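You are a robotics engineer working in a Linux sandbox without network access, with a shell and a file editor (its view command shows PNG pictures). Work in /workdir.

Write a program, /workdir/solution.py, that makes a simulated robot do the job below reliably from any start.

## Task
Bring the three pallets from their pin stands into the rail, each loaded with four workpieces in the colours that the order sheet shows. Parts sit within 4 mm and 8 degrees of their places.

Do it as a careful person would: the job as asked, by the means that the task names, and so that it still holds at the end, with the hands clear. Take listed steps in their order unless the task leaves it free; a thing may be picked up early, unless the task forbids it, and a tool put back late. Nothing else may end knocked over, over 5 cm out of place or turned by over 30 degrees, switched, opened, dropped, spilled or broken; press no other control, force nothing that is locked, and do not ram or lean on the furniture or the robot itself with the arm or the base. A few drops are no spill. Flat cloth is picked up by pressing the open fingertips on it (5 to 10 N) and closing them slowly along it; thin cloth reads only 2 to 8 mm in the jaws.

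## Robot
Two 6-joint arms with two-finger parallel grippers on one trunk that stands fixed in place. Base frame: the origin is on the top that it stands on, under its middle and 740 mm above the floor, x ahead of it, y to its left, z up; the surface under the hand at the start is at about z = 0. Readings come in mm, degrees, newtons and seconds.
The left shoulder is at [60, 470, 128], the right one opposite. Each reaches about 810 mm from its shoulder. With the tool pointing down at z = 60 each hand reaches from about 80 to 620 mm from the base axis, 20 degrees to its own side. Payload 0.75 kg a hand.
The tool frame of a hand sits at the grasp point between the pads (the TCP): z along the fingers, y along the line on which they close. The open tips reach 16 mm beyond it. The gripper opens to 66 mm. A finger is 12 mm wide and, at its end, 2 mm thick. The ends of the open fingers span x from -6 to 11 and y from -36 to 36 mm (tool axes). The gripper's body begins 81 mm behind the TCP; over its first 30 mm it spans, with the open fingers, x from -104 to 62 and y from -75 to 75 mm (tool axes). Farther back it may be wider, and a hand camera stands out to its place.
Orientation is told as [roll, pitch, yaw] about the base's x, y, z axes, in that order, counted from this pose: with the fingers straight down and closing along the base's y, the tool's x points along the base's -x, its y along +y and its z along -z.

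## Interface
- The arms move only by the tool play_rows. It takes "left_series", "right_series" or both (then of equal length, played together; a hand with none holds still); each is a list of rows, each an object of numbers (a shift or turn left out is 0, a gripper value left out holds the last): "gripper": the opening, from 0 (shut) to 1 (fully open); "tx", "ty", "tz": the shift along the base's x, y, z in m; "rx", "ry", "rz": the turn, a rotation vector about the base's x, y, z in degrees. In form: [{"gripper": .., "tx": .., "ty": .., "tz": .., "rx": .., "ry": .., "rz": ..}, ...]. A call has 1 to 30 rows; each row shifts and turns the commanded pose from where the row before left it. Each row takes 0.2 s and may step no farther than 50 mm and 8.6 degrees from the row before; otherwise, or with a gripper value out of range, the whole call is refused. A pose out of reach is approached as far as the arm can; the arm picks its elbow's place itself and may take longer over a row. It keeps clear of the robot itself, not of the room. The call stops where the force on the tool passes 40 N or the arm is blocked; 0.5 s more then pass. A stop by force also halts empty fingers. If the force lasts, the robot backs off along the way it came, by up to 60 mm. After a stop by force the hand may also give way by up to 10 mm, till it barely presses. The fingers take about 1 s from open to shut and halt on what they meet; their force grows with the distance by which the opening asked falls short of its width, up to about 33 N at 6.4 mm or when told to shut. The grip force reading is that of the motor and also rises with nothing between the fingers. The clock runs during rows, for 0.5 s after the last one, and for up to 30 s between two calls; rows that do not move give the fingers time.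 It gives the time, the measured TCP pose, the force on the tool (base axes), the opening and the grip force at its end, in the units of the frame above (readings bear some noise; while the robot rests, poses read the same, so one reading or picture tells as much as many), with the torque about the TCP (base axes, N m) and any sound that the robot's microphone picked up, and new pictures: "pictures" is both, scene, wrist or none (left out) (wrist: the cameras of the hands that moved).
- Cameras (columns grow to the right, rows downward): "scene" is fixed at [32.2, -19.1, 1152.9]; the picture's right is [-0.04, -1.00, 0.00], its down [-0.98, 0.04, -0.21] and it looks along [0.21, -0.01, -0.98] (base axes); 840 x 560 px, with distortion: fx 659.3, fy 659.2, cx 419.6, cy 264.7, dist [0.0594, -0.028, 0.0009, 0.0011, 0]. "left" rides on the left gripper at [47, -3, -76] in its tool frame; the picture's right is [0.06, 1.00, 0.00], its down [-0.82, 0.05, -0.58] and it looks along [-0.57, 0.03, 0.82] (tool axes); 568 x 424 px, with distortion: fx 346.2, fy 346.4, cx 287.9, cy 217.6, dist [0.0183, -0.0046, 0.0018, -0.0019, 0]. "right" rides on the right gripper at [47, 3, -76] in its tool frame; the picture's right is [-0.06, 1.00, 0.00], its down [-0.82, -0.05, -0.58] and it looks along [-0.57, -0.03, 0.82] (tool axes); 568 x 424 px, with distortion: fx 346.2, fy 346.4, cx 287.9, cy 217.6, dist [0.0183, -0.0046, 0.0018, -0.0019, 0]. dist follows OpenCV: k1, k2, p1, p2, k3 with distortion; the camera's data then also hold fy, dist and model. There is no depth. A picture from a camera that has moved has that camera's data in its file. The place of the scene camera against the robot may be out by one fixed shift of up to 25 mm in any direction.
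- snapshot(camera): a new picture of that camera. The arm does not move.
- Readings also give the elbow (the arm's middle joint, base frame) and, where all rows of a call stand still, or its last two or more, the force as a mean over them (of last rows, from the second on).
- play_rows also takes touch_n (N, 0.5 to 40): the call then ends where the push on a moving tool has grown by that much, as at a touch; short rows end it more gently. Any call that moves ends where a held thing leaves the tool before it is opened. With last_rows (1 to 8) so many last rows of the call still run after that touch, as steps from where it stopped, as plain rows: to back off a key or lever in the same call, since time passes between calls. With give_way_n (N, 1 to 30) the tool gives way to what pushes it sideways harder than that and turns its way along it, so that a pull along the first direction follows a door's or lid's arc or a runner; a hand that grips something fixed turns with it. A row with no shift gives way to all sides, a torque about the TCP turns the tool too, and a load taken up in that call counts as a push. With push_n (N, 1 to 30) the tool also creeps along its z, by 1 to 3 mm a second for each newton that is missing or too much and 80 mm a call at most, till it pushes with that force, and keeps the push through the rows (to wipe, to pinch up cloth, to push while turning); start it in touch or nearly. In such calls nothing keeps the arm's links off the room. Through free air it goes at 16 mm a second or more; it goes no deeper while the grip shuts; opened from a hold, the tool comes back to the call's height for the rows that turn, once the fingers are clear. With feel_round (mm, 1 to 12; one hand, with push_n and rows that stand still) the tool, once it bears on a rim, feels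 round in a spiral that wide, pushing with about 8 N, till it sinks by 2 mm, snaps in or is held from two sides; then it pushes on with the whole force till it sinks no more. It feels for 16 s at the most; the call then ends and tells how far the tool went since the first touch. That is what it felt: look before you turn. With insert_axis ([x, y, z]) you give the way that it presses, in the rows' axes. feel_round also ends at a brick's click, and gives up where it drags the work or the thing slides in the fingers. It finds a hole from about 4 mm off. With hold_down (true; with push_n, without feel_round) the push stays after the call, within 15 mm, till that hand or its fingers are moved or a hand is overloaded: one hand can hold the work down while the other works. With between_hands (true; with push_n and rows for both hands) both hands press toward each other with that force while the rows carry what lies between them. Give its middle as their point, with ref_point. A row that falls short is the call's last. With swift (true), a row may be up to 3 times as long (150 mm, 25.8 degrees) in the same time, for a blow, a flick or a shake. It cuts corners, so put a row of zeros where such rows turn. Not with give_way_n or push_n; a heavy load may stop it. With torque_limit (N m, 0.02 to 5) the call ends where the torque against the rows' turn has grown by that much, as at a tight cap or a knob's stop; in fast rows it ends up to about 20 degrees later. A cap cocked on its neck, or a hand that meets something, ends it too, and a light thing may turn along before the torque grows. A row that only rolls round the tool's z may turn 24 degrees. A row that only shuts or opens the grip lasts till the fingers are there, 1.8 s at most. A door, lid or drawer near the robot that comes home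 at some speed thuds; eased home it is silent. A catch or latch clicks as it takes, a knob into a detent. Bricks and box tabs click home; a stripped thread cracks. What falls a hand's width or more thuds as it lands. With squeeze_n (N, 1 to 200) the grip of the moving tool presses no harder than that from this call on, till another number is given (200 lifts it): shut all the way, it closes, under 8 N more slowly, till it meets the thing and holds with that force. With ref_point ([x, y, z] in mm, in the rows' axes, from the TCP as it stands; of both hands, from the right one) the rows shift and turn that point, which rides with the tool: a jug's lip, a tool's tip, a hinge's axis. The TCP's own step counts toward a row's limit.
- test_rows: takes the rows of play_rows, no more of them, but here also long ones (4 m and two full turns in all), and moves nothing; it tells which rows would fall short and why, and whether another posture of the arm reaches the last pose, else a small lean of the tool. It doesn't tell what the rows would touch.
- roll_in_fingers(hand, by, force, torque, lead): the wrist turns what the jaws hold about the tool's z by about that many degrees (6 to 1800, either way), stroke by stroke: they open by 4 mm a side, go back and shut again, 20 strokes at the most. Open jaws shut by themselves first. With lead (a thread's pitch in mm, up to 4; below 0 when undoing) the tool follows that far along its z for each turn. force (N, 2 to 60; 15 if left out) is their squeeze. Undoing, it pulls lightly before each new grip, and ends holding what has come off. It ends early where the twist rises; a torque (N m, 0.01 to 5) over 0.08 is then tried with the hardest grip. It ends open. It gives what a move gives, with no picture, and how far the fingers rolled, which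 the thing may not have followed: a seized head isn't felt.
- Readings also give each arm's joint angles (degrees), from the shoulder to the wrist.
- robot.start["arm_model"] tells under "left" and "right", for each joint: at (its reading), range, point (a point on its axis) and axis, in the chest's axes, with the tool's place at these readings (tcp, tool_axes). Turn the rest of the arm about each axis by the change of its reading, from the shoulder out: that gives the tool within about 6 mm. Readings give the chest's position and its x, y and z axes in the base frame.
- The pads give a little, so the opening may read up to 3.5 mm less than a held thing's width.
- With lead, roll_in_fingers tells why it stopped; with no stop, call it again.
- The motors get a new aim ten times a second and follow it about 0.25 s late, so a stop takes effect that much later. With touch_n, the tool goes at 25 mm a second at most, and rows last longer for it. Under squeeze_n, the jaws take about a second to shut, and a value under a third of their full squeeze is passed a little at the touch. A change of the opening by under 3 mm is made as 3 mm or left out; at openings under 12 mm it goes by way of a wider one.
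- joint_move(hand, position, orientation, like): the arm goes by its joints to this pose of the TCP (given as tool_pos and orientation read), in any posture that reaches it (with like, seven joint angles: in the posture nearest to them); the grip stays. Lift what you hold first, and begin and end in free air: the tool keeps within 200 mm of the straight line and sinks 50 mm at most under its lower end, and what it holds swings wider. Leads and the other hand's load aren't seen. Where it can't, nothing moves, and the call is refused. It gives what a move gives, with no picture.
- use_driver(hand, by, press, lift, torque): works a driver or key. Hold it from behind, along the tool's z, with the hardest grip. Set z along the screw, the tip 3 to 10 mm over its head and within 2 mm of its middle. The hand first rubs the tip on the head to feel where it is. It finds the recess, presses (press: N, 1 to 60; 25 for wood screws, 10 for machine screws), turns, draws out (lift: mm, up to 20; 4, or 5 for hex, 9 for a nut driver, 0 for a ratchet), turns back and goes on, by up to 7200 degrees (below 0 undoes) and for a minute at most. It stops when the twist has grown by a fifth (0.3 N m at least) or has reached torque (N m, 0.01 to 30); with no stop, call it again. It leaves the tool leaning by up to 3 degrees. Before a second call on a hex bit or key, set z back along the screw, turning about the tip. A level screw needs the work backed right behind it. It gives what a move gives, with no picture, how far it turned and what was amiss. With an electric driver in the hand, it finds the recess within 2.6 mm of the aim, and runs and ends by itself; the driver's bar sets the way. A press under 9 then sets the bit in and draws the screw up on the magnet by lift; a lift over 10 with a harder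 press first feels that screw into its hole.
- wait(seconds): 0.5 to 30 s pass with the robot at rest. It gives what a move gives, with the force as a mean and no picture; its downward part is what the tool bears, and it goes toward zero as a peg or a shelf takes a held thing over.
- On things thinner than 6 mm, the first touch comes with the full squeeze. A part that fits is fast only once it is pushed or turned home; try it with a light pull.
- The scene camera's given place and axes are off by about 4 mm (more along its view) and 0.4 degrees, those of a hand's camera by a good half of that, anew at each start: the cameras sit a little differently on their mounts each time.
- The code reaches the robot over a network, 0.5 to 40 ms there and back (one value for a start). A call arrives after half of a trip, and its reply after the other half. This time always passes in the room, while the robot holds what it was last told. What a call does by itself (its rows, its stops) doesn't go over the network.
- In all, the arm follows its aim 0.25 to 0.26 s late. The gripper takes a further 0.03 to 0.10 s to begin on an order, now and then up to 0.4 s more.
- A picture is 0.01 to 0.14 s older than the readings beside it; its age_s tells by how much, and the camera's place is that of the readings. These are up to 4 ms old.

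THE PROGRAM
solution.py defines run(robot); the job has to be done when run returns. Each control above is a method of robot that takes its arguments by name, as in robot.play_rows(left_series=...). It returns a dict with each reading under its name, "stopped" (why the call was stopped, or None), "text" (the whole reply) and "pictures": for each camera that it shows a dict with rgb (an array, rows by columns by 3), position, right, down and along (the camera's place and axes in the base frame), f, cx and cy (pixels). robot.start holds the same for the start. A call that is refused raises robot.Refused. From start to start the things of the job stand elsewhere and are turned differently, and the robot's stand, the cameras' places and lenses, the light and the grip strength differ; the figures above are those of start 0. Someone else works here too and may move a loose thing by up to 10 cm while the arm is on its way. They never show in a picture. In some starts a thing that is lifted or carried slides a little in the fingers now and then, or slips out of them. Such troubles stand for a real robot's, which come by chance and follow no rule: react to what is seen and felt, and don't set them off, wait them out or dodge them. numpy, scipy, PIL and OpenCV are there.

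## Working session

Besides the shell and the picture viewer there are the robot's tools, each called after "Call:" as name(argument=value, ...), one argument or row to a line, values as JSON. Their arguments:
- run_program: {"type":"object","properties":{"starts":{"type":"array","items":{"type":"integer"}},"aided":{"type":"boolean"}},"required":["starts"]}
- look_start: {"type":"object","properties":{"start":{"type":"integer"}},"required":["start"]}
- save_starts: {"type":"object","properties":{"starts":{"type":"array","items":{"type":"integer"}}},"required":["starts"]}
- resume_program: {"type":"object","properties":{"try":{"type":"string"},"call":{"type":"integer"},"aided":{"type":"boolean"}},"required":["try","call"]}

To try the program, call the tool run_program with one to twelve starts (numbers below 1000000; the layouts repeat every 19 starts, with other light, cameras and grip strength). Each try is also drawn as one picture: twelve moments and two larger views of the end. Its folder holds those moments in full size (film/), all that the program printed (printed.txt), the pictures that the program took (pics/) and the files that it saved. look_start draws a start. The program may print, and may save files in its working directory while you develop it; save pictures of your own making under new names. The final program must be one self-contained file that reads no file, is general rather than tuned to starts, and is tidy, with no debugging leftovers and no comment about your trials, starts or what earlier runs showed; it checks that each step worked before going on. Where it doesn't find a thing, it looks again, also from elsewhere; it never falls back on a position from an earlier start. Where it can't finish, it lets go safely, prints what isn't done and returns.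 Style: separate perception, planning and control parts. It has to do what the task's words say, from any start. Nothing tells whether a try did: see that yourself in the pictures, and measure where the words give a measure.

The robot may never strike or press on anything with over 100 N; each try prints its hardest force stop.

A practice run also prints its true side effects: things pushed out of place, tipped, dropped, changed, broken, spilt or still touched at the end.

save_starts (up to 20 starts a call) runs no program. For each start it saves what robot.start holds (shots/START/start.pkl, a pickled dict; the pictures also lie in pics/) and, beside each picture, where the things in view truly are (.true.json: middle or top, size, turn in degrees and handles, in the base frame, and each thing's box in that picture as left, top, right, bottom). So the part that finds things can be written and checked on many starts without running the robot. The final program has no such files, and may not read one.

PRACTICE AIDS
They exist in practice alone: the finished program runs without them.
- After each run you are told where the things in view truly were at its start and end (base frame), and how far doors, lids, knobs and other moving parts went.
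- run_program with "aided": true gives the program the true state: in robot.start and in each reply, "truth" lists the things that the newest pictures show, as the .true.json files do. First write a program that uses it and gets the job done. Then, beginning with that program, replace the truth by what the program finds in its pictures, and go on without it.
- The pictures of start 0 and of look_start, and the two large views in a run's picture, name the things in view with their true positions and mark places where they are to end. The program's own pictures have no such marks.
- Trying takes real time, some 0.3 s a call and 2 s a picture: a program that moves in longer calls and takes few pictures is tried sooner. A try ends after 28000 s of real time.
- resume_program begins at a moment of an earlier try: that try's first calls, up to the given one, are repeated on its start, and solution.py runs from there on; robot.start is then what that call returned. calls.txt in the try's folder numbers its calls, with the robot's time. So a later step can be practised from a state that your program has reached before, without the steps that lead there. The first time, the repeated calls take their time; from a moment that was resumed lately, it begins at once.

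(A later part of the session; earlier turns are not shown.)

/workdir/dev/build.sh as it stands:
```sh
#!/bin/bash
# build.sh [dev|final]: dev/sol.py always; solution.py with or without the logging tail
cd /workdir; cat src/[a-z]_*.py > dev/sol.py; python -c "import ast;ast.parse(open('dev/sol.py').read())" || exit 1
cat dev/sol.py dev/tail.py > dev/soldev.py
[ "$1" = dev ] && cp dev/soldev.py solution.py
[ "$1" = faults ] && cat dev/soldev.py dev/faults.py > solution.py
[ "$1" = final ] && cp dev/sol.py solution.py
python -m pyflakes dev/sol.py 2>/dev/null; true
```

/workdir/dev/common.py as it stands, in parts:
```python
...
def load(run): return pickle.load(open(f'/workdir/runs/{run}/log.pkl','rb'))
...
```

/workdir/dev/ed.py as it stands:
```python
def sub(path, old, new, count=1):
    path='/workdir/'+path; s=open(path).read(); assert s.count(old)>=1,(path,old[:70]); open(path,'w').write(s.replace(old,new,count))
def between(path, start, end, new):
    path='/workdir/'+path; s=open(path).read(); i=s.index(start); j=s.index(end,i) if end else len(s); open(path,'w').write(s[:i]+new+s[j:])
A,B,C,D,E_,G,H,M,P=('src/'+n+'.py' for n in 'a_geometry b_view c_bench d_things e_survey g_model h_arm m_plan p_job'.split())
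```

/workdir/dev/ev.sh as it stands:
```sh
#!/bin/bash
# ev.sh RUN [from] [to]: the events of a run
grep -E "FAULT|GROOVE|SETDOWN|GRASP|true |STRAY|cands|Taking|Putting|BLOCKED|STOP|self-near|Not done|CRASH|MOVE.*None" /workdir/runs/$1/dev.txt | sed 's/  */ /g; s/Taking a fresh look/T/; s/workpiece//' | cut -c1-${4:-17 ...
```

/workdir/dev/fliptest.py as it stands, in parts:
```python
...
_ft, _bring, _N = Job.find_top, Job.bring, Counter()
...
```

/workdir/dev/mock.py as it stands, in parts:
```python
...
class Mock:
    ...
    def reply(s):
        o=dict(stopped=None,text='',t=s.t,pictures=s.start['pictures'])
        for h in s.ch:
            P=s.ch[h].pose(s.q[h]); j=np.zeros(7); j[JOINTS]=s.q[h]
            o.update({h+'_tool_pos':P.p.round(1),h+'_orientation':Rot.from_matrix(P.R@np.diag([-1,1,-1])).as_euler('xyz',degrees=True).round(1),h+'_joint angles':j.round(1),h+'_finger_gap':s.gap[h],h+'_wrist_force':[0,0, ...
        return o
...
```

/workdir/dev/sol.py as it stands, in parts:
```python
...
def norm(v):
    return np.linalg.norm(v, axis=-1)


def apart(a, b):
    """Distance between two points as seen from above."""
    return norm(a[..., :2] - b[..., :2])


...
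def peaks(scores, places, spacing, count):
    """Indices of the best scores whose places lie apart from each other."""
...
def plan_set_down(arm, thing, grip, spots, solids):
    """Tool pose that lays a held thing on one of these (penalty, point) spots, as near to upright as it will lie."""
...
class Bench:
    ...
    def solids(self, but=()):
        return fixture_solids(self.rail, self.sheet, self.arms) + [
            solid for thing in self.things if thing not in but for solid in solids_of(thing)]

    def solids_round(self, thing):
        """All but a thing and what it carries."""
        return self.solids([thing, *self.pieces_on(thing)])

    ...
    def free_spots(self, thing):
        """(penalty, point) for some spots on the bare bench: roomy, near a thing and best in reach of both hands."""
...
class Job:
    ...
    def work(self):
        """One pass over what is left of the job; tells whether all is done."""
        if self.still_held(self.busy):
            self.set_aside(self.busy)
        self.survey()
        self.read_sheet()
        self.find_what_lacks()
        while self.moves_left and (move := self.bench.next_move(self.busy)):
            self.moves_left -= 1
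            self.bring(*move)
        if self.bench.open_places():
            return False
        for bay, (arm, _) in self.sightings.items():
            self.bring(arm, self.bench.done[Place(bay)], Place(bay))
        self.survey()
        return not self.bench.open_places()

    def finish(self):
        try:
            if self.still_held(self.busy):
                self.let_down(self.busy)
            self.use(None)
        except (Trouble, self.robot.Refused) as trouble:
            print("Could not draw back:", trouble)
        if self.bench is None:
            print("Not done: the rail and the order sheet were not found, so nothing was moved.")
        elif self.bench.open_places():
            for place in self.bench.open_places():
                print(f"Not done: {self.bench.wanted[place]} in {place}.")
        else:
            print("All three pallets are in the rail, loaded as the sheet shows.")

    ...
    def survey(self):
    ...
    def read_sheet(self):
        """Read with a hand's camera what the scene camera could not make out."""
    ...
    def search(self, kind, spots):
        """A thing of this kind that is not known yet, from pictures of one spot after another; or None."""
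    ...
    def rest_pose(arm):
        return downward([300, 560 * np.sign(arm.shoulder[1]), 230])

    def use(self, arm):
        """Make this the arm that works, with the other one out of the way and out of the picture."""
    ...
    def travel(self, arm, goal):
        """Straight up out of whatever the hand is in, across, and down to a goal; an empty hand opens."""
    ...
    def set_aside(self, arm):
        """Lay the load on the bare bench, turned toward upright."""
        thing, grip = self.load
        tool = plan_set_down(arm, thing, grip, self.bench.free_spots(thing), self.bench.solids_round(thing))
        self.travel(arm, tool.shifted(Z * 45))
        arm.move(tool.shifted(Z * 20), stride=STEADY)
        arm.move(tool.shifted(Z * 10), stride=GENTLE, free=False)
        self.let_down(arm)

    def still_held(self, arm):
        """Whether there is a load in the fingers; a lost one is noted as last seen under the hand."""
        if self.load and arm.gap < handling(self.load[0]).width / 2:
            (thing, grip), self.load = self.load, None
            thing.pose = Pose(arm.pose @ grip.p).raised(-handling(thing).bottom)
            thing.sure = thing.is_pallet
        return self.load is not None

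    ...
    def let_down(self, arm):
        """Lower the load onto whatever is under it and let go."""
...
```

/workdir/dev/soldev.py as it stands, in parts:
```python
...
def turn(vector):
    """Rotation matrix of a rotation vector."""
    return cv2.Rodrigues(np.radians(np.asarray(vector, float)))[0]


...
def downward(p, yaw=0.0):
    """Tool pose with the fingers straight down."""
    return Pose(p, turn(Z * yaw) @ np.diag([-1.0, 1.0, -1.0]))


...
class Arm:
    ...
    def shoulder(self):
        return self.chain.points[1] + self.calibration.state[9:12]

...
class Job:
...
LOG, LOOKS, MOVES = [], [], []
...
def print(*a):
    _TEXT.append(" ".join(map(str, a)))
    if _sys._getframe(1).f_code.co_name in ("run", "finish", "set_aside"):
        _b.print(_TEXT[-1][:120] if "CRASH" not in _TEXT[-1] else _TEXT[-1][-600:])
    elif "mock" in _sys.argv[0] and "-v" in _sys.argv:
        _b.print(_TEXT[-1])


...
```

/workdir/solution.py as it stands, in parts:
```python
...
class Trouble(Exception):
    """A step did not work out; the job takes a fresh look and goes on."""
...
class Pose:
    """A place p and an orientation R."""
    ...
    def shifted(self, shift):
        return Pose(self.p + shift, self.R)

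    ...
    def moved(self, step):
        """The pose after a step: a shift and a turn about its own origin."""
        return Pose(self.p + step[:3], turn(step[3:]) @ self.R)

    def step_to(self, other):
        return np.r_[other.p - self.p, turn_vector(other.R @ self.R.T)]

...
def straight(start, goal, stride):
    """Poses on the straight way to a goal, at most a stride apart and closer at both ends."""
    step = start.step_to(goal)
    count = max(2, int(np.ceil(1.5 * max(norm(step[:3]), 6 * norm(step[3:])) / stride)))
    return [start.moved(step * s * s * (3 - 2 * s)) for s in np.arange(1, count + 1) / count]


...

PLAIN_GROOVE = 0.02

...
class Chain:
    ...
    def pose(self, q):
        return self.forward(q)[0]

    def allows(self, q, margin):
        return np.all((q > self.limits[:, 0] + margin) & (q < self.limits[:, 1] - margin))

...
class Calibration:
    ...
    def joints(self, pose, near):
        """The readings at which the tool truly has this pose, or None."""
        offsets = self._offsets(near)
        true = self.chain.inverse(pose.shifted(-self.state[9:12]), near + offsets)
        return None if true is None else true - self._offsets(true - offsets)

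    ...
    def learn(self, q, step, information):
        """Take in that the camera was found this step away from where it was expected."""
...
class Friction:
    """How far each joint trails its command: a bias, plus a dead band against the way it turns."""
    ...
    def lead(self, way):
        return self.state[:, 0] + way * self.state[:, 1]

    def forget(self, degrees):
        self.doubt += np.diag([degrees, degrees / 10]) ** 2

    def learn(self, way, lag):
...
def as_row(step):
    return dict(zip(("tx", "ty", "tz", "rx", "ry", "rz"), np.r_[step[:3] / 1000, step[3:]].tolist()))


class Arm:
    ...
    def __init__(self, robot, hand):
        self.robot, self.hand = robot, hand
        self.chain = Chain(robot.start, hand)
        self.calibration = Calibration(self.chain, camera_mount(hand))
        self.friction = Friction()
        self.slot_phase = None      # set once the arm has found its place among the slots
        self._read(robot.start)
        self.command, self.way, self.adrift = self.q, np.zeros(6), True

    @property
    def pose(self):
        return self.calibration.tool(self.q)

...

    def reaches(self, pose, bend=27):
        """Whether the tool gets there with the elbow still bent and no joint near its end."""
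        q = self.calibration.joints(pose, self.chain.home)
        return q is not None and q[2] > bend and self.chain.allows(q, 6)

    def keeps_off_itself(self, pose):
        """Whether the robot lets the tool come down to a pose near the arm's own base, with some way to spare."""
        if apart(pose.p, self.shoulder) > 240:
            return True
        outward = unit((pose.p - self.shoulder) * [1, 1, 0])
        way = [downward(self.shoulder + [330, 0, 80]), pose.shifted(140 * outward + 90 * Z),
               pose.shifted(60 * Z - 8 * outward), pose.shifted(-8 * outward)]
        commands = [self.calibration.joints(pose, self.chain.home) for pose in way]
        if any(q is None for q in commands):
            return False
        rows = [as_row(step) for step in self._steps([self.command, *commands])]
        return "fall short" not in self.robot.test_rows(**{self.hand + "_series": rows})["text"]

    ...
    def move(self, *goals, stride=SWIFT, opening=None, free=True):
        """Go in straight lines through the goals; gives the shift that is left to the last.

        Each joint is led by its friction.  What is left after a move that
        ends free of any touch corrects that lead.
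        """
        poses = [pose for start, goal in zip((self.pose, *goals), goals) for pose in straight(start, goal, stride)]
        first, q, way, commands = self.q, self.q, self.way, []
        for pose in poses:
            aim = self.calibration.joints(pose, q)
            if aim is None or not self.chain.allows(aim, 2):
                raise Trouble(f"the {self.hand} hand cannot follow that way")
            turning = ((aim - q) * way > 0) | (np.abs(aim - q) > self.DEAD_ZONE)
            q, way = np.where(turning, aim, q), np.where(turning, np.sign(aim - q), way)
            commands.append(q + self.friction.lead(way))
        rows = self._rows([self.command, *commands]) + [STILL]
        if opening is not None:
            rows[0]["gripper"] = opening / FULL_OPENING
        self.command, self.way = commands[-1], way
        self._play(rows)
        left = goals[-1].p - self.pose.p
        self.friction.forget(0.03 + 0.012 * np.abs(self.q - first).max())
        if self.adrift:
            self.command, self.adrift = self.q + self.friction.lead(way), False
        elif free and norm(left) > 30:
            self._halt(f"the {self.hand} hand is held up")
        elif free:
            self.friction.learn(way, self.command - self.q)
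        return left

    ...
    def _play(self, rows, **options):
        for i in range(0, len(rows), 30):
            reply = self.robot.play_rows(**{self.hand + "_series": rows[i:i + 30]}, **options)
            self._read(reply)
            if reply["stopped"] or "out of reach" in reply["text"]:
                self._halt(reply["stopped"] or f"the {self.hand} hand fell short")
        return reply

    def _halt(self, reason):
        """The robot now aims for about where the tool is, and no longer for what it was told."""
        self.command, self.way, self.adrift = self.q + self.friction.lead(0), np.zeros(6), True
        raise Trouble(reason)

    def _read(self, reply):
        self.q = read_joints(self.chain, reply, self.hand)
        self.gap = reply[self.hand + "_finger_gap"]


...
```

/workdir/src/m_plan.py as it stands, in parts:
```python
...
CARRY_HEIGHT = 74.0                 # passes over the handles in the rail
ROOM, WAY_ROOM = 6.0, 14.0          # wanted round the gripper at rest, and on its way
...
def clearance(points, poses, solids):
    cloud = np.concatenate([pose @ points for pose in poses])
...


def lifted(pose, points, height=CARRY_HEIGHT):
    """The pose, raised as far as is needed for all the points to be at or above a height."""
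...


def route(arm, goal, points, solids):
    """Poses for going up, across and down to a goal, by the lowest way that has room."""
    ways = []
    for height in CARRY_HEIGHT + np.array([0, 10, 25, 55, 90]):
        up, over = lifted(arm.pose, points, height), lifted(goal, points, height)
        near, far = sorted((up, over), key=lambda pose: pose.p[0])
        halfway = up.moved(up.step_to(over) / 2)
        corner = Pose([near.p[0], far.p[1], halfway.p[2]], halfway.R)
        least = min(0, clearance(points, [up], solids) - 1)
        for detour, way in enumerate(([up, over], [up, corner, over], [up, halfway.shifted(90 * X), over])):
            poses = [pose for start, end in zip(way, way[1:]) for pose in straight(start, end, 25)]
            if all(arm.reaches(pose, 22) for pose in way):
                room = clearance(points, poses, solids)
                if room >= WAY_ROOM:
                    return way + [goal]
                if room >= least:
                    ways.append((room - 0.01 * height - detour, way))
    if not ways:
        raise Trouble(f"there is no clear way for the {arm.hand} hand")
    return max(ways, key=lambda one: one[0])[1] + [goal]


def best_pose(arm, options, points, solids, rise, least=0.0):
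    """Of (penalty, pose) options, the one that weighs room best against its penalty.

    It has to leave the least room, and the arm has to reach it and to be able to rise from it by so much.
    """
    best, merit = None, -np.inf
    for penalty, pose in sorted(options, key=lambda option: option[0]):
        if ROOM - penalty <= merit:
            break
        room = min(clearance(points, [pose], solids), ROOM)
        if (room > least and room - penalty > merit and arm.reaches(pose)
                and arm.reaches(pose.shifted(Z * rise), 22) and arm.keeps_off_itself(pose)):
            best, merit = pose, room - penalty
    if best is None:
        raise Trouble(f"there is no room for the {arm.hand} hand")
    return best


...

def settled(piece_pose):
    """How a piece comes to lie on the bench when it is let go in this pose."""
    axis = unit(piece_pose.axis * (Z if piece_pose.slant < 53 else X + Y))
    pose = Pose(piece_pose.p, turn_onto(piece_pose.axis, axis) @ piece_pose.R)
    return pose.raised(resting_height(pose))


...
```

```bash
cd /workdir; cp -r src tmp/src_011; dev/ev.sh 011_start19 1 999 150 | grep -v "self-near" | tail -40; echo; dev/ev.sh 011_start30 1 999 150 | grep -v "self-near" | tail -40; cat dev/mock.py | head -120
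```

```text
 cands [ 497.0 407.0 21.0] t91 s0.71; [ 514.0 408.0 12.0] t43 s0.36; [ 508.0 367.0 23.0] t54 s0.31; [ 541.0 328.0 52.0] t90 s0.28;
[516 t613] STRAY black [ 497.7 407.3 20.3] 3 cpu 10.8 [ 497.4 407.3 20.7] tilt 89
T: the left hand is held up
 cands [ 498.0 407.0 20.0] t89 s0.72; [ 496.0 377.0 47.0] t80 s0.37; [ 602.0 410.0 14.0] t39 s0.31; [ 550.0 337.0 51.0] t71 s0.29;
[532 t664] STRAY black [ 497.4 407.3 20.7] 3 cpu 11.5 [ 497.6 407.3 20.1] tilt 89
[538 t690] GROOVE 0.132 [ 306.5 363.6 21.4] tilt 1 view 72
[538 t690] GROOVE 0.000 [ 306.5 363.6 21.4] tilt 179 view 108
[538 t690] FAULT read red up true 0 told 0
T: the left hand is held up
 cands [ 498.0 407.0 20.0] t91 s0.73; [ 515.0 407.0 10.0] t40 s0.40; [ 544.0 335.0 17.0] t59 s0.38; [ 588.0 396.0 31.0] t41 s0.34;
[579 t772] STRAY black [ 497.6 407.3 20.1] 3 cpu 10.3 [ 497.7 407.3 19.9] tilt 89
[585 t796] GROOVE 0.108 [ 289.1 239.7 23.6] tilt 0 view 63
[585 t796] FAULT read red up sunk true 0 told 0
T: the left hand is held up
 cands [ 498.0 407.0 21.0] t89 s0.72; [ 497.0 369.0 35.0] t63 s0.37; [ 494.0 446.0 29.0] t79 s0.32; [ 511.0 440.0 13.0] t85 s0.29;
[597 t831] STRAY black [ 497.7 407.3 19.9] 2 cpu 6.4 [ 497.5 407.3 20.9] tilt 89
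T: the left hand is held up
 cands [ 497.0 407.0 21.0] t90 s0.70; [ 477.0 414.0 66.0] t73 s0.45; [ 513.0 406.0 11.0] t42 s0.44; [ 507.0 447.0 26.0] t56 s0.42;
[606 t862] STRAY black [ 497.5 407.3 20.9] 3 cpu 10.3 [ 497.3 407.3 20.6] tilt 90
T: the left hand is held up
 cands [ 498.0 407.0 21.0] t91 s0.72; [ 500.0 448.0 35.0] t48 s0.47; [ 540.0 336.0 26.0] t60 s0.37; [ 484.0 396.0 54.0] t49 s0.34;
[628 t936] STRAY black [ 497.3 407.3 20.6] 2 cpu 6.0 [ 497.6 407.3 20.5] tilt 89
T: the left hand is held up
 cands [ 498.0 408.0 21.0] t92 s0.72; [ 546.0 345.0 16.0] t58 s0.39; [ 529.0 452.0 39.0] t52 s0.33; [ 476.0 376.0 55.0] t26 s0.33;
[636 t969] STRAY black [ 497.6 407.3 20.5] 2 cpu 6.2 [ 497.6 407.6 20.6] tilt 88
[636 t969] GRASP black piece tilt 88 tool yaw -2 slant 48 lean 40 skew 0 cpu 0.3
[637] STOP None ['left hand out of reach, approached as far as the arm can: row 17 (row 17: joint 4, 6 at its end (1 is at the shoulder); short by 8.0
T: the left hand fell short
T: the left hand cannot follow that way
Not done: red in the back left pocket of the left bay.
Not done: black in the back right pocket of the left bay.
Not done: silver in the front right pocket of the left bay.
Not done: black in the back left pocket of the middle bay.
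Not done: silver in the back right pocket of the middle bay.
Not done: silver in the front left pocket of the middle bay.
Not done: black in the front right pocket of the middle bay.
Not done: silver in the back left pocket of the right bay.
Not done: red in the back right pocket of the right bay.
Not done: black in the front left pocket of the right bay.
Not done: red in the front right pocket of the right bay.

[312 t728] SETDOWN red piece was 1 [ 115.0 65.0 15.1] tilt 0 tool yaw 0 slant 0 cpu 0.0
T: there is no clear way for the right hand
[312 t728] SETDOWN red piece was 1 [ 115.0 65.0 15.1] tilt 0 tool yaw 0 slant 0 cpu 0.1
T: there is no clear way for the right hand
[312 t728] SETDOWN red piece was 1 [ 115.0 65.0 15.1] tilt 0 tool yaw 0 slant 0 cpu 0.1
T: there is no clear way for the right hand
[312 t728] SETDOWN red piece was 1 [ 115.0 65.0 15.1] tilt 0 tool yaw 0 slant 0 cpu 0.0
T: there is no clear way for the right hand
[312 t728] SETDOWN red piece was 1 [ 115.0 65.0 15.1] tilt 0 tool yaw 0 slant 0 cpu 0.1
T: there is no clear way for the right hand
[312 t728] SETDOWN red piece was 1 [ 115.0 65.0 15.1] tilt 0 tool yaw 0 slant 0 cpu 0.0
T: there is no clear way for the right hand
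[312 t728] SETDOWN red piece was 1 [ 115.0 65.0 15.1] tilt 0 tool yaw 0 slant 0 cpu 0.0
T: there is no clear way for the right hand
[312 t728] SETDOWN red piece was 1 [ 115.0 65.0 15.1] tilt 0 tool yaw 0 slant 0 cpu 0.1
T: there is no clear way for the right hand
[312 t728] SETDOWN red piece was 1 [ 115.0 65.0 15.1] tilt 0 tool yaw 0 slant 0 cpu 0.1
T: there is no clear way for the right hand
[312 t728] SETDOWN red piece was 1 [ 115.0 65.0 15.1] tilt 0 tool yaw 0 slant 0 cpu 0.0
T: there is no clear way for the right hand
[312 t728] SETDOWN red piece was 1 [ 115.0 65.0 15.1] tilt 0 tool yaw 0 slant 0 cpu 0.1
T: there is no clear way for the right hand
[312 t728] SETDOWN red piece was 1 [ 115.0 65.0 15.1] tilt 0 tool yaw 0 slant 0 cpu 0.1
T: there is no clear way for the right hand
[312 t728] SETDOWN red piece was 1 [ 115.0 65.0 15.1] tilt 0 tool yaw 0 slant 0 cpu 0.0
T: there is no clear way for the right hand
[312 t728] SETDOWN red piece was 1 [ 115.0 65.0 15.1] tilt 0 tool yaw 0 slant 0 cpu 0.1
T: there is no clear way for the right hand
Not done: red in the back left pocket of the left bay.
Not done: black in the back right pocket of the left bay.
Not done: red in the front left pocket of the left bay.
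Not done: silver in the front right pocket of the left bay.
Not done: black in the back left pocket of the middle bay.
Not done: silver in the back right pocket of the middle bay.
Not done: silver in the front left pocket of the middle bay.
Not done: black in the front right pocket of the middle bay.
Not done: silver in the back left pocket of the right bay.
Not done: red in the back right pocket of the right bay.
Not done: black in the front left pocket of the right bay.
Not done: red in the front right pocket of the right bay.
"""Kinematic dry run: real scene picture for the first survey, true poses for the hand cameras."""
import sys,pickle,json,glob,io,contextlib,time
sys.path.insert(0,'/workdir/dev')
import soldev as S, numpy as np
from soldev import *
from builtins import print
from scipy.spatial.transform import Rotation as Rot
class Refused(Exception): pass
class Mock:
    offline=True; Refused=Refused
    def __init__(s,i):
        s.start=pickle.load(open(f'/workdir/shots/{i}/start.pkl','rb')); s.t=0; s.rng=np.random.default_rng(i)
        s.ch={h:Chain(s.start,h) for h in('left','right')}
        s.q={h:read_joints(s.ch[h],s.start,h) for h in s.ch}; s.qc=dict(s.q); s.cmd={h:downward(s.ch[h].pose(s.q[h]).p+[2,1,4]) for h in s.ch}
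        s.gap={h:65.9 for h in s.ch}; s.job=None; s.minroom=99
    def reply(s):
        o=dict(stopped=None,text='',t=s.t,pictures=s.start['pictures'])
        for h in s.ch:
            P=s.ch[h].pose(s.q[h]); j=np.zeros(7); j[JOINTS]=s.q[h]
            o.update({h+'_tool_pos':P.p.round(1),h+'_orientation':Rot.from_matrix(P.R@np.diag([-1,1,-1])).as_euler('xyz',degrees=True).round(1),h+'_joint angles':j.round(1),h+'_finger_gap':s.gap[h],h+'_wrist_force':[0,0,0]})
        return o
    def test_rows(s,**k): return dict(text='',stopped=None)
    def snapshot(s,camera): return dict(text='',pictures=s.start['pictures'])
    def play_rows(s,pictures=None,**k):
        (key,rows),=k.items(); h=key.split('_')[0]; assert 0<len(rows)<=30
        w=np.array([.28,.6,.42,.22,.12,.25])
        for r in rows:
            v=np.array([r.get(n,0) for n in('tx','ty','tz','rx','ry','rz')])*[1e3,1e3,1e3,1,1,1]
            assert norm(v[:3])<=50 and norm(v[3:])<=8.6
            s.cmd[h]=s.cmd[h].moved(v); q=s.ch[h].inverse(s.cmd[h],s.q[h]); assert q is not None,'command out of reach'
            s.q[h]=np.clip(s.q[h],q-w,q+w); s.t+=.2
            if 'gripper' in r: s.gap[h]=r['gripper']*66 or (15.1 if s.gap[h]<40 else 38.8)
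        s.t+=.5
        return s.reply()
def dry(i):
    m=Mock(i); S.LOG.clear(); S.LOOKS.clear()
    S.fit_slots=lambda v,ph,d,_o=OLD['fit_slots']: _o(v,ph,d) if v.rgb.shape[1]>600 else (np.zeros(6),np.eye(6))
    S.find_bay=lambda v,near,reach: near+0
    S.locate_pallet=lambda v,e,p: e; S.locate_piece=lambda v,e,k: e
    S.held_thing=lambda v,sh,e: Fit(e,1,1)
    S.settle_pallet=lambda v,g,*a,_o=OLD['settle_pallet']: _o(v,g,*a) if v.rgb.shape[1]>600 else Fit(g,1,1)
    S.measure_mount=lambda *a: None
    T=json.load(open(glob.glob(f'/workdir/shots/{i}/pics/*scene*.true.json')[0]))['things']
    def refresh(b,v):
        if not b.things:
            OLD['refresh'](b,v); b.things=[]
            for t in T:
                c=np.array(t['centre'])
                if 'pallet' in t['name']: b.things.append(Thing('pallet',squared(upright(c-Z*28,t['yaw']))))
                if 'workpiece' in t['name']: b.things.append(Thing(t['name'].split()[1],Pose(c)))
            for k,(bay,c) in enumerate((b_,c) for b_ in BAYS for c in CORNERS): b.wanted[Place(bay,c)]={'r':'red','b':'black','s':'silver'}['rbrsbssbsrbr'[k]]
    Bench.refresh=refresh
    ex=Job.examine
    def examine(job,arm,thing,yaw):
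        S.colour_of=lambda v,p:thing.kind; ex(job,arm,thing,yaw); S.colour_of=OLD['colour_of']
    Job.examine=examine; Job.MOST_PASSES=2
    out=io.StringIO()
    with contextlib.redirect_stdout(out): S.run(m)
    Job.examine=ex
    o="\n".join(S._TEXT); S._TEXT.clear(); return o
OLD=dict(fit_slots=S.fit_slots,settle_pallet=S.settle_pallet,refresh=Bench.refresh,colour_of=S.colour_of)
if __name__=='__main__':
    for i in eval(sys.argv[1]):
        o=dry(i); open(f'/workdir/tmp/dry{i}.txt','w').write(o)
        L=o.split('\n'); print(i,[l for l in L if l and l[0] not in '[ ' ][:2], sum('MOVE' in l for l in L),[l for l in L if l.startswith('[')][-1][:14])
        if 'CRASH' in o: print(o[-1500:])
```

```bash
cd /workdir; python - <<'E'
import re,glob,numpy as np
for run in sorted(glob.glob('runs/009*')+glob.glob('runs/010*')+glob.glob('runs/011*')):
    L=[]
    for l in open(run+'/dev.txt'):
        m=re.search(r'mv (\w+) .*left \[(.*?)\] rot ([\d.]+)',l)
        if m and ' F ' not in l: L.append((np.linalg.norm(np.array(m[2].split(),float)),float(m[3])))
    L=np.array(L); print(run,len(L),np.sort(L[:,0])[-6:].round(),np.sort(L[:,1])[-6:])
E
grep -n "SETDOWN" runs/011_start30/dev.txt | head -12; grep -n -B14 -m1 "no clear way" runs/011_start30/dev.txt | cut -c1-170
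```

```text
runs/009_start1 80 [5. 5. 5. 6. 7. 9.] [1.7 1.7 1.9 1.9 1.9 2.3]
runs/009_start13 296 [12. 15. 17. 18. 20. 23.] [4.1 4.2 4.5 4.7 4.7 5.8]
runs/009_start17 245 [ 8.  9. 10. 11. 13. 14.] [1.9 2.  2.2 2.4 2.5 2.6]
runs/009_start2 215 [ 8.  8.  8.  8.  9. 11.] [1.7 1.8 1.8 1.8 1.8 2.3]
runs/009_start4 212 [ 8.  9.  9.  9.  9. 10.] [1.6 1.8 1.8 2.  2.  2.1]
runs/009_start7 221 [10. 11. 11. 11. 15. 17.] [2.5 2.7 2.7 2.7 2.8 3.3]
runs/009_start8 234 [ 8.  9.  9.  9. 10. 11.] [1.4 1.5 1.7 1.9 2.1 2.2]
runs/010_start0 376 [ 7.  8. 10. 10. 11. 11.] [2.6 2.6 2.7 2.8 2.8 2.9]
runs/010_start13 367 [11. 12. 12. 12. 12. 16.] [3.2 3.3 3.4 3.5 3.5 3.8]
runs/010_start4 466 [ 9. 10. 10. 12. 12. 12.] [1.9 1.9 2.  2.  2.1 2.1]
runs/011_start19 213 [ 28.  28.  30.  49.  68. 114.] [19.1 19.9 20.8 23.  26.3 30.1]
runs/011_start30 154 [23. 24. 25. 28. 29. 30.] [11.9 12.  15.4 15.7 17.  20.9]
175:[108 t204]   SETDOWN red piece was 179 [ 125.0 -215.0   23.0] tilt 76 tool yaw -0 slant 56 cpu 0.0
213:[131 t246]   SETDOWN red piece was 88 [ 125.0 -215.0   15.0] tilt 0 tool yaw 0 slant 56 cpu 0.0
294:[179 t335]   SETDOWN red piece was 180 [115.0 -70.0  20.6] tilt 92 tool yaw -75 slant 40 cpu 0.5
394:[219 t457]   SETDOWN black piece was 179 [ 415.0 -270.0   23.2] tilt 75 tool yaw 0 slant 56 cpu 0.0
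565:[310 t723]   SETDOWN red piece was 1 [ 115.0   65.0   15.1] tilt 0 tool yaw 0 slant 0 cpu 0.1
569:[312 t728]   SETDOWN red piece was 1 [ 115.0   65.0   15.1] tilt 0 tool yaw 0 slant 0 cpu 0.1
571:[312 t728]   SETDOWN red piece was 1 [ 115.0   65.0   15.1] tilt 0 tool yaw 0 slant 0 cpu 0.0
573:[312 t728]   SETDOWN red piece was 1 [ 115.0   65.0   15.1] tilt 0 tool yaw 0 slant 0 cpu 0.1
575:[312 t728]   SETDOWN red piece was 1 [ 115.0   65.0   15.1] tilt 0 tool yaw 0 slant 0 cpu 0.0
577:[312 t728]   SETDOWN red piece was 1 [ 115.0   65.0   15.1] tilt 0 tool yaw 0 slant 0 cpu 0.1
579:[312 t728]   SETDOWN red piece was 1 [ 115.0   65.0   15.1] tilt 0 tool yaw 0 slant 0 cpu 0.1
581:[312 t728]   SETDOWN red piece was 1 [ 115.0   65.0   15.1] tilt 0 tool yaw 0 slant 0 cpu 0.1
305-[189 t357]    mv travel r [124.7 -90.9  88.7] left [ 2.6  0.3 -1.2] rot 0.9 gap 53.6 
306-[190 t360]    mv travel r [119.1 -68.4  79.1] left [ 6.7  1.6  3.8] rot 2.7 gap 65.5 
307-[191 t361]    cal look True [ 0.5 -0.1 -0.7] [-2.0 -0.0  1.0] /10
308-[191 t361]   look examine right cpu 0.1
309-[191 t361]    fit locate_piece [119.5 -72.3  20.2] yaw 105.6 tilt 87.4 sup 0.85 seen 1.00 cpu 0.0
310-[192 t363]    mv travel r [112.5 -70.3  92.3] left [ 0.5  0.4  2.8] rot 0.7 gap 65.5 
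311-[193 t370]    mv travel r [121.8 -70.9  75.3] left [ 2.6 -2.2  0.9] rot 1.5 gap 65.5 
312-[194 t370]    cal look False [-10.2  -0.3  -9.5] [ 16.0 -44.0  11.0] /10
313-[194 t370]   look find_top right cpu 0.1
314-[194 t370]    fit locate_piece [119.7 -71.9  19.8] yaw 106.8 tilt 86.9 sup 0.75 seen 1.00 cpu 0.0
315-[194 t370]   GROOVE 0.692 [119.7 -71.9  19.8] tilt 87 view 89
316-[194 t370]   GROOVE 0.017 [119.7 -71.9  19.8] tilt 93 view 91
317-[194 t370] FAULT read red lying  true 90 told 87
318-[194 t370]   GRASP red piece tilt 87 tool yaw -75 slant 35 lean 56 skew 0 cpu 0.4
319:Taking a fresh look: there is no clear way for the right hand
```

```bash
cd /workdir
cat > tmp/e1.py <<'E'
import sys; sys.path.insert(0,'/workdir/dev')
from ed import *
sub(D,"PLAIN_GROOVE = 0.02","PLAIN_GROOVE = 0.07")
between(H,"    def reaches(self","    def keeps_off_itself",'''    def reaches(self, pose, slack=0):
        """Whether the tool gets there with elbow and wrist well bent, the forearm little twisted and no joint near its end."""
        q = self.calibration.joints(pose, self.chain.home)
        return (q is not None and self.chain.allows(q, 6)
                and min(q[2] - 27, 160 - q[2], 70 - abs(q[3]), q[4] - 25) > -slack)

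''')
between(H,"        left = goals[-1].p - self.pose.p\n        self.friction.forget","    def settle",'''        left = self.pose.step_to(goals[-1])
        self.friction.forget(0.03 + 0.012 * np.abs(self.q - first).max())
        if self.adrift:
            self.command, self.adrift = self.q + self.friction.lead(way), False
        elif free and (norm(left[:3]) > 30 or norm(left[3:]) > 9):
            self._lose_aim()
            raise Trouble(f"the {self.hand} hand is held up")
        elif free:
            self.friction.learn(way, self.command - self.q)
        return left[:3]

    def untangle(self, goal):
        """Rise as far as the arm goes, then go by its joints to a pose with the fingers down, in the usual posture."""
        with suppress(Trouble):
            self._play([as_row(np.r_[Z * max(0, goal.p[2] - self.pose.p[2]) / 20, 0, 0, 0])] * 20)
        self._read(self.robot.joint_move(hand=self.hand, position=goal.p.tolist(), orientation=[0, 0, 0],
                                         like=self.robot.start[self.hand + "_joint angles"]))
        self._lose_aim()

''')
sub(H,'''                self._halt(reply["stopped"] or f"the {self.hand} hand fell short")
''','''                self._lose_aim()
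                raise Trouble(reply["stopped"] or f"the {self.hand} hand fell short")
''')
between(H,"    def _halt(","    def _read",'''    def _lose_aim(self):
        """All that is known of the robot's aim is that it is about where the tool is; the next move tells more."""
        self.friction = Friction()
        self.command, self.way, self.adrift = self.q, np.zeros(6), True

''')
sub(H,'''        self.friction = Friction()
        self.slot_phase = None      # set once the arm has found its place among the slots
        self._read(robot.start)
        self.command, self.way, self.adrift = self.q, np.zeros(6), True
''','''        self.slot_phase = None      # set once the arm has found its place among the slots
        self._read(robot.start)
        self._lose_aim()
''')
sub(M,"arm.reaches(pose.shifted(Z * rise), 22)","arm.reaches(pose.shifted(Z * rise), 5)")
between(M,"def route(","def best_pose",'''def route(arm, goal, points, solids):
    """Poses for going up, across and down to a goal, by the lowest and straightest way that has room."""
    ways = []
    for height in CARRY_HEIGHT + np.array([0, 10, 25, 55, 90]):
        up, over = lifted(arm.pose, points, height), lifted(goal, points, height)
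        least = min(0, clearance(points, [up], solids) - 1)
        near, far = sorted((up, over), key=lambda pose: pose.p[0])
        halfway = up.moved(up.step_to(over) / 2)
        inward = [Pose([near.p[0], far.p[1], halfway.p[2]], halfway.R)]
        outward = [pose.shifted(X * max(0, 230 - pose.p[0])) for pose in (up, over)]
        for detour, between in enumerate(([], inward, outward)):
            way = [up, *between, over]
            poses = [pose for start, end in zip(way, way[1:]) for pose in straight(start, end, 25)]
            room = clearance(points, poses, solids)
            if room >= least and all(arm.reaches(pose, 8) for pose in poses[::-3]):
                if room >= WAY_ROOM:
                    return way + [goal]
                ways.append((room - 0.01 * height - detour, way))
    if not ways:
        raise Trouble(f"there is no clear way for the {arm.hand} hand")
    return max(ways, key=lambda one: one[0])[1] + [goal]


''')
E
python tmp/e1.py; sed -n '/def free_spots/,$p' src/m_plan.py; grep -n "set_aside\|free_spots" src/*.py dev/faults.py
```

```text
    def free_spots(self, thing):
        """(penalty, point) for some spots on the bare bench: roomy, near a thing and best in reach of both hands."""
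        points, room = self.bare
        need = 75 if thing.is_pallet else 42
        room = np.min([room + 12] + [solid.distance(points + Z * 10) for solid in self.solids([thing])[1:]], 0)
        usable = (room > need) & (points[:, 0] > 110) & (points[:, 0] < 520)
        if not usable.any():
            raise Trouble("there is no free spot on the bench")
        points, room = points[usable], room[usable]
        distances = np.array([apart(points, arm.shoulder) for arm in self.arms])
        penalties = (0.01 * apart(points, thing.pose.p) + 0.05 * np.maximum(need + 40 - room, 0) + 100 * (distances.min(0) < 200)
                     + (1 if thing.is_toppled else 10) * np.sum(distances > self.REACH - 40, 0))
        return [(penalties[i], points[i]) for i in peaks(1000 - penalties, points, 50, 8)]


src/m_plan.py:367:    def free_spots(self, thing):
src/p_job.py:30:            self.set_aside(self.busy)
src/p_job.py:211:                self.set_aside(arm)
src/p_job.py:297:    def set_aside(self, arm):
src/p_job.py:300:        tool = plan_set_down(arm, thing, grip, self.bench.free_spots(thing), self.bench.solids_round(thing))
dev/faults.py:23:        tool = (Pose(job.bench.free_spots(thing)[0][1], tool.R).raised(95) @ Pose([0, 0, 0], turn(-Y * 62)))
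```

```bash
cd /workdir; cat > tmp/e2.py <<'E'
import sys; sys.path.insert(0,'/workdir/dev')
from ed import *
sub(M,"for pose in poses[::-3])","for pose in way + poses[::3])")
between(M,"    def free_spots(","",'''    def free_spots(self, thing, arms):
        """(penalty, point) for some spots on the bare bench: roomy, near a thing, off the mast and handy for these arms."""
        points, room = self.bare
        need = 75 if thing.is_pallet else 42
        room = np.min([room + 12] + [solid.distance(points + Z * 10) for solid in self.solids([thing])[1:]], 0)
        usable = (room > need) & (points[:, 0] > 110) & (points[:, 0] < 520)
        if not usable.any():
            raise Trouble("there is no free spot on the bench")
        points, room = points[usable], room[usable]
        penalties = 0.01 * apart(points, thing.pose.p) + 0.05 * np.maximum([need + 40 - room, 200 - norm(points)], 0).sum(0)
        for arm in arms:
            distance = apart(points, arm.shoulder)
            penalties += (0.02 * np.maximum(np.abs(distance - 370) - 80, 0)
                          + 10 * (distance > self.REACH - 40) + 100 * (distance < 200))
        return [(penalties[i], points[i]) for i in peaks(1000 - penalties, points, 50, 8)]


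''')
sub(P,'''                self.set_aside(arm)
                return''','''                self.set_aside(arm, for_both=place is None and not thing.is_toppled)
                return''')
between(P,"    def set_aside(","        self.travel(arm, tool.shifted(Z * 45))",'''    def set_aside(self, arm, for_both=False):
        """Lay the load on the bare bench, turned toward upright, where this hand or both can take it again."""
        thing, grip = self.load
        spots = self.bench.free_spots(thing, self.arms if for_both else [arm])
        tool = plan_set_down(arm, thing, grip, spots, self.bench.solids_round(thing))
''')
sub(P,'''        if self.still_held(self.busy):
            self.set_aside(self.busy)
        self.survey()
        self.read_sheet()''','''        self.clear_away()
        self.survey()
        self.read_sheet()''')
between(P,"    def finish(self):","        if self.bench is None:",'''    def clear_away(self):
        """Empty the working hand and draw it back; by its joints if straight ways keep failing."""
        for attempt in range(3):
            if attempt == 2:
                self.busy.untangle(self.rest_pose(self.busy))
            with suppress(Trouble):
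                if self.still_held(self.busy):
                    self.set_aside(self.busy)
                self.use(None)
                return
        raise Trouble(f"the {self.busy.hand} hand cannot be cleared away")

    def finish(self):
        with suppress(Trouble, self.robot.Refused):
            self.clear_away()
        with suppress(Trouble, self.robot.Refused):
            if self.still_held(self.busy):
                self.let_down(self.busy)
                self.clear_away()
        if self.busy:
            print(f"Not done: the {self.busy.hand} hand is not drawn back.")
''')
sub('dev/faults.py',"free_spots(thing)","free_spots(thing, [arm])")
E
python tmp/e2.py; dev/build.sh dev; cd dev; time python mock.py "range(19)"
```

```text
Still running in the background as job /tmp/bash_jobs.1000/b0d4818da52c (pid 5741).
```

```bash
cat /tmp/bash_jobs.1000/b0d4818da52c/stdout /tmp/bash_jobs.1000/b0d4818da52c/stderr
```

```text
0 ['All three pallets are in the rail, loaded as the sheet shows.', 'real 22 cpu 23 calls 330 looks 61'] 16 [328 t549]    
1 ['All three pallets are in the rail, loaded as the sheet shows.', 'real 23 cpu 46 calls 340 looks 61'] 16 [338 t553]    
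2 ['Not done: black in the front right pocket of the middle bay.', 'Not done: black in the front left pocket of the right bay.'] 13 [786 t1569]   
3 ['All three pallets are in the rail, loaded as the sheet shows.', 'real 21 cpu 520 calls 334 looks 61'] 16 [332 t553]    
4 ['All three pallets are in the rail, loaded as the sheet shows.', 'real 22 cpu 541 calls 334 looks 61'] 16 [332 t548]    
5 ['All three pallets are in the rail, loaded as the sheet shows.', 'real 21 cpu 562 calls 336 looks 61'] 16 [334 t551]    
6 ['All three pallets are in the rail, loaded as the sheet shows.', 'real 23 cpu 585 calls 328 looks 61'] 16 [326 t555]    
7 ['All three pallets are in the rail, loaded as the sheet shows.', 'real 21 cpu 606 calls 336 looks 61'] 16 [334 t552]    
8 ['All three pallets are in the rail, loaded as the sheet shows.', 'real 23 cpu 629 calls 334 looks 61'] 16 [332 t564]    
9 ['All three pallets are in the rail, loaded as the sheet shows.', 'real 21 cpu 650 calls 333 looks 61'] 16 [331 t551]    
10 ['All three pallets are in the rail, loaded as the sheet shows.', 'real 19 cpu 670 calls 328 looks 61'] 16 [326 t549]    
11 ['All three pallets are in the rail, loaded as the sheet shows.', 'real 21 cpu 690 calls 328 looks 61'] 16 [326 t550]    
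12 ['All three pallets are in the rail, loaded as the sheet shows.', 'real 22 cpu 712 calls 330 looks 61'] 16 [328 t552]    
13 ['All three pallets are in the rail, loaded as the sheet shows.', 'real 22 cpu 735 calls 334 looks 61'] 16 [332 t555]    
14 ['All three pallets are in the rail, loaded as the sheet shows.', 'real 23 cpu 757 calls 337 looks 61'] 16 [335 t555]    
15 ['All three pallets are in the rail, loaded as the sheet shows.', 'real 22 cpu 779 calls 338 looks 61'] 16 [336 t550]    
16 ['All three pallets are in the rail, loaded as the sheet shows.', 'real 23 cpu 802 calls 326 looks 61'] 16 [324 t553]    
17 ['All three pallets are in the rail, loaded as the sheet shows.', 'real 22 cpu 824 calls 334 looks 61'] 16 [332 t567]    
18 ['All three pallets are in the rail, loaded as the sheet shows.', 'real 22 cpu 847 calls 332 looks 61'] 16 [330 t548]    

real	14m7.008s
user	14m3.410s
sys	0m3.486s
```

```bash
cd /workdir; grep -E "Taking|MOVE|Not done|SETDOWN|CRASH" tmp/dry2.txt | head -30 | cut -c1-150; grep -B8 -m1 Taking tmp/dry2.txt | cut -c1-170
```

```text
[3 t8] MOVE left pallet [ 410.0  185.0   54.0] -> the left bay
[3 t8] MOVE left pallet [ 410.0  185.0   54.0] -> the left bay
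[32 t58] MOVE left pallet [ 410.0   25.0   54.0] -> the middle bay
[55 t91] MOVE right pallet [ 410.0 -135.0   54.0] -> the right bay
[85 t148] MOVE right red [ 188.0 -349.0   19.0] -> the front right pocket of the right bay
[105 t177] MOVE right silver [ 254.0 -275.0   19.0] -> the back left pocket of the right bay
[124 t206] MOVE right silver [ 184.0 -279.0   19.0] -> the back right pocket of the middle bay
[145 t238] MOVE left silver [ 260.0  453.0   19.0] -> the front right pocket of the left bay
[167 t274] MOVE left red [ 345.0  402.0   19.0] -> the front left pocket of the left bay
[186 t305] MOVE left black [ 277.0  385.0   19.0] -> the back right pocket of the left bay
[207 t335] MOVE left red [ 362.0  334.0   19.0] -> the back left pocket of the left bay
[226 t365] MOVE left silver [ 328.0  470.0   19.0] -> the front left pocket of the middle bay
[245 t399] MOVE left black [ 294.0  317.0   19.0] -> the back left pocket of the middle bay
Not done: black in the front right pocket of the middle bay.
Not done: black in the front left pocket of the right bay.
Not done: red in the back right pocket of the right bay.
```

```bash
cd /workdir; grep -A40 "245 t399\] MOVE" tmp/dry2.txt | grep -v " mv \| cal " | head -30 | cut -c1-150; grep -c STRAY tmp/dry2.txt; head -24 tmp/dry2.txt | cut -c1-150; python - <<'E'
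import json,glob
T=json.load(open(glob.glob('/workdir/shots/2/pics/*scene*.true.json')[0]))['things']
print([(t['name'],t['centre']) for t in T if 'workp' in t['name']])
E
```

```text
[245 t399] MOVE left black [ 294.0  317.0   19.0] -> the back left pocket of the middle bay
[248 t406]   look examine left cpu 0.0
[248 t406]   miss inf black [ 294.0  317.0   19.0]
[252 t412]    grip 0 38.8
[255 t418]   look measure_load left cpu 0.0
[261 t426]    grip 46 46.0
[264 t430]   look examine left cpu 0.0
[264 t430]   miss 0.00 black [ 282.2   56.0   21.0]
[269 t443]   look search left cpu 0.0
[271 t448]   look search left cpu 0.0
[273 t451]   look search left cpu 0.0
      cands [227.0 -67.0  31.0] t37 s0.35; [231.0 -83.0  35.0] t68 s0.33;
[273 t451]   STRAY red [ 300.0    0.0    0.0] 3 cpu 2.4 None
[275 t458]   look search left cpu 0.0
63
[1 t2]    mv survey l [ 300.0  560.0  230.0] left [-2.0 -1.1 -4.0] rot 1.1 gap 66.0 
[2 t8]    mv survey r [ 300.0 -560.0  230.0] left [-2.2 -0.9 -4.0] rot 1.4 gap 66.0 
[3 t8] SURVEY cpu 4.7 rail [ 255.2   29.0    3.0] sheet [ 488.4   60.4    5.7] order rbrsbssbs?br done 0
      loose pallet [ 405.2  190.5   53.6] yaw -0 tilt 0 
      loose pallet [ 405.0   30.9   54.1] yaw -0 tilt 0 
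      loose red [ 340.8  408.2   18.5] yaw 0 tilt 0 shade 0.58
      loose red [ 357.4  340.0   18.7] yaw 0 tilt 0 shade 0.61
      loose black [ 272.9  391.0   17.9] yaw 0 tilt 0 shade 0.18
      loose silver [ 323.6  476.1   18.5] yaw 0 tilt 0 shade 1.09
      loose black [ 289.9  323.0   17.8] yaw -0 tilt 0 shade 0.16
      loose silver [ 255.7  459.3   17.8] yaw -0 tilt 0 shade 1.21
      loose silver [ 179.2 -272.6   18.8] yaw -0 tilt 1 shade 0.67
[3 t8] MOVE left pallet [ 410.0  185.0   54.0] -> the left bay
[3 t8] MOVE left pallet [ 410.0  185.0   54.0] -> the left bay
[4 t13]    mv travel l [ 200.2  153.0  188.0] left [-0.1  0.2  0.0] rot 0.0 gap 66.0 
[5 t13]   look take_bearings left cpu 0.0
[5 t13]    cal take_bearings True [ 0.0  0.0  0.0] [ 0.0  0.0  0.0] /10
[6 t17]    mv travel l [ 225.2  213.0  163.0] left [ 0.1 -0.0 -0.0] rot 0.0 gap 66.0 
[7 t18]    cal look True [ 0.0  0.0  0.0] [ 0.0  0.0  0.0] /10
[7 t18]   look take_bearings left cpu 0.0
[8 t23]    mv travel l [ 225.2  293.0  163.0] left [ 0.1  0.1  0.1] rot 0.0 gap 66.0 
[9 t24]    cal look True [ 0.0  0.0  0.0] [ 0.0  0.0  0.0] /10
[9 t24]   look take_bearings left cpu 0.0
[10 t27]    mv travel l [ 210.2  153.0  153.0] left [-0.1 -0.1 -0.1] rot 0.0 gap 66.0 
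[('tall red workpiece', [345.0, 402.0, 19.0]), ('tall silver workpiece', [260.0, 453.0, 19.0]), ('tall red workpiece', [362.0, 334.0, 19.0]), ('tall black workpiece', [294.0, 317.0, 19.0]), ('tall silver workpiece', [328.0, 470.0, 19.0]), ('tall black workpiece', [277.0, 385.0, 19.0]), ('tall silver workpiece', [184.0, -279.0, 19.0]), ('tall silver workpiece', [254.0, -275.0, 19.0]), ('tall red workpiece', [188.0, -349.0, 19.0])]
```

```bash
cd /workdir; cat >> dev/fliptest.py <<'E'


_pick = Job.pick


def _pick2(job, arm, thing, yaw):
    _pick(job, arm, thing, yaw)
    _N["picks"] += 1
    if _N["picks"] == 4:
        print("FAULT untangle")
        arm.untangle(job.rest_pose(arm))
        print("FAULT", LOG[-1][2]["text"][:300].replace("\n", " | "))
        raise Trouble("untangled on purpose")


Job.pick = _pick2
E
cat dev/soldev.py dev/fliptest.py > solution.py
```

```text
(no output)
```

Call:
run_program(
  starts=[19,30],
  aided=true,
)

```text
start 19: the simulator could not run this start; take another

start 30: the simulator could not run this start; take another
```

```bash
cd /workdir; ls -la runs | tail -6; ls runs/012* 2>/dev/null; python - <<'E'
import pickle
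s=pickle.load(open('/workdir/shots/0/start.pkl','rb')); print(repr(s['left_joint angles']), s['arm_model']['left']['at'])
E
```

```text
drwxr-xr-x  4 agent agent 4096 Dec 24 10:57 009_start8
drwxr-xr-x  4 agent agent 4096 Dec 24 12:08 010_start0
drwxr-xr-x  4 agent agent 4096 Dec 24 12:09 010_start13
drwxr-xr-x  4 agent agent 4096 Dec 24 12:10 010_start4
drwxr-xr-x  4 agent agent 4096 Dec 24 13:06 011_start19
drwxr-xr-x  4 agent agent 4096 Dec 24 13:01 011_start30
[11.5, -18.7, 0.0, 98.0, 0.0, 101.8, 11.4] [11.51, -18.68, 0.0, 97.96, -0.04, 101.77, 11.4]
```

```bash
cd /workdir; cat > dev/jmtest.py <<'E'


def _short(job):
    job.survey()
    for arm in job.arms:
        job.use(arm)
        job.travel(arm, downward(job.bench.rail + [30, np.sign(arm.shoulder[1]) * 100, 120], 40) @ Pose([0, 0, 0], turn(Y * 20)))
        arm.untangle(job.rest_pose(arm))
        _b.print(LOG[-1][2]["text"][:700].replace("\n", " | "))
        job.travel(arm, downward(job.bench.rail + [30, np.sign(arm.shoulder[1]) * 100, 120], 40))
        job.travel(arm, downward(job.bench.rail + [60, np.sign(arm.shoulder[1]) * 300, 120], 0))
    job.use(None)


Job.run = _short
E
cat dev/soldev.py dev/jmtest.py > solution.py
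```

```text
(no output)
```

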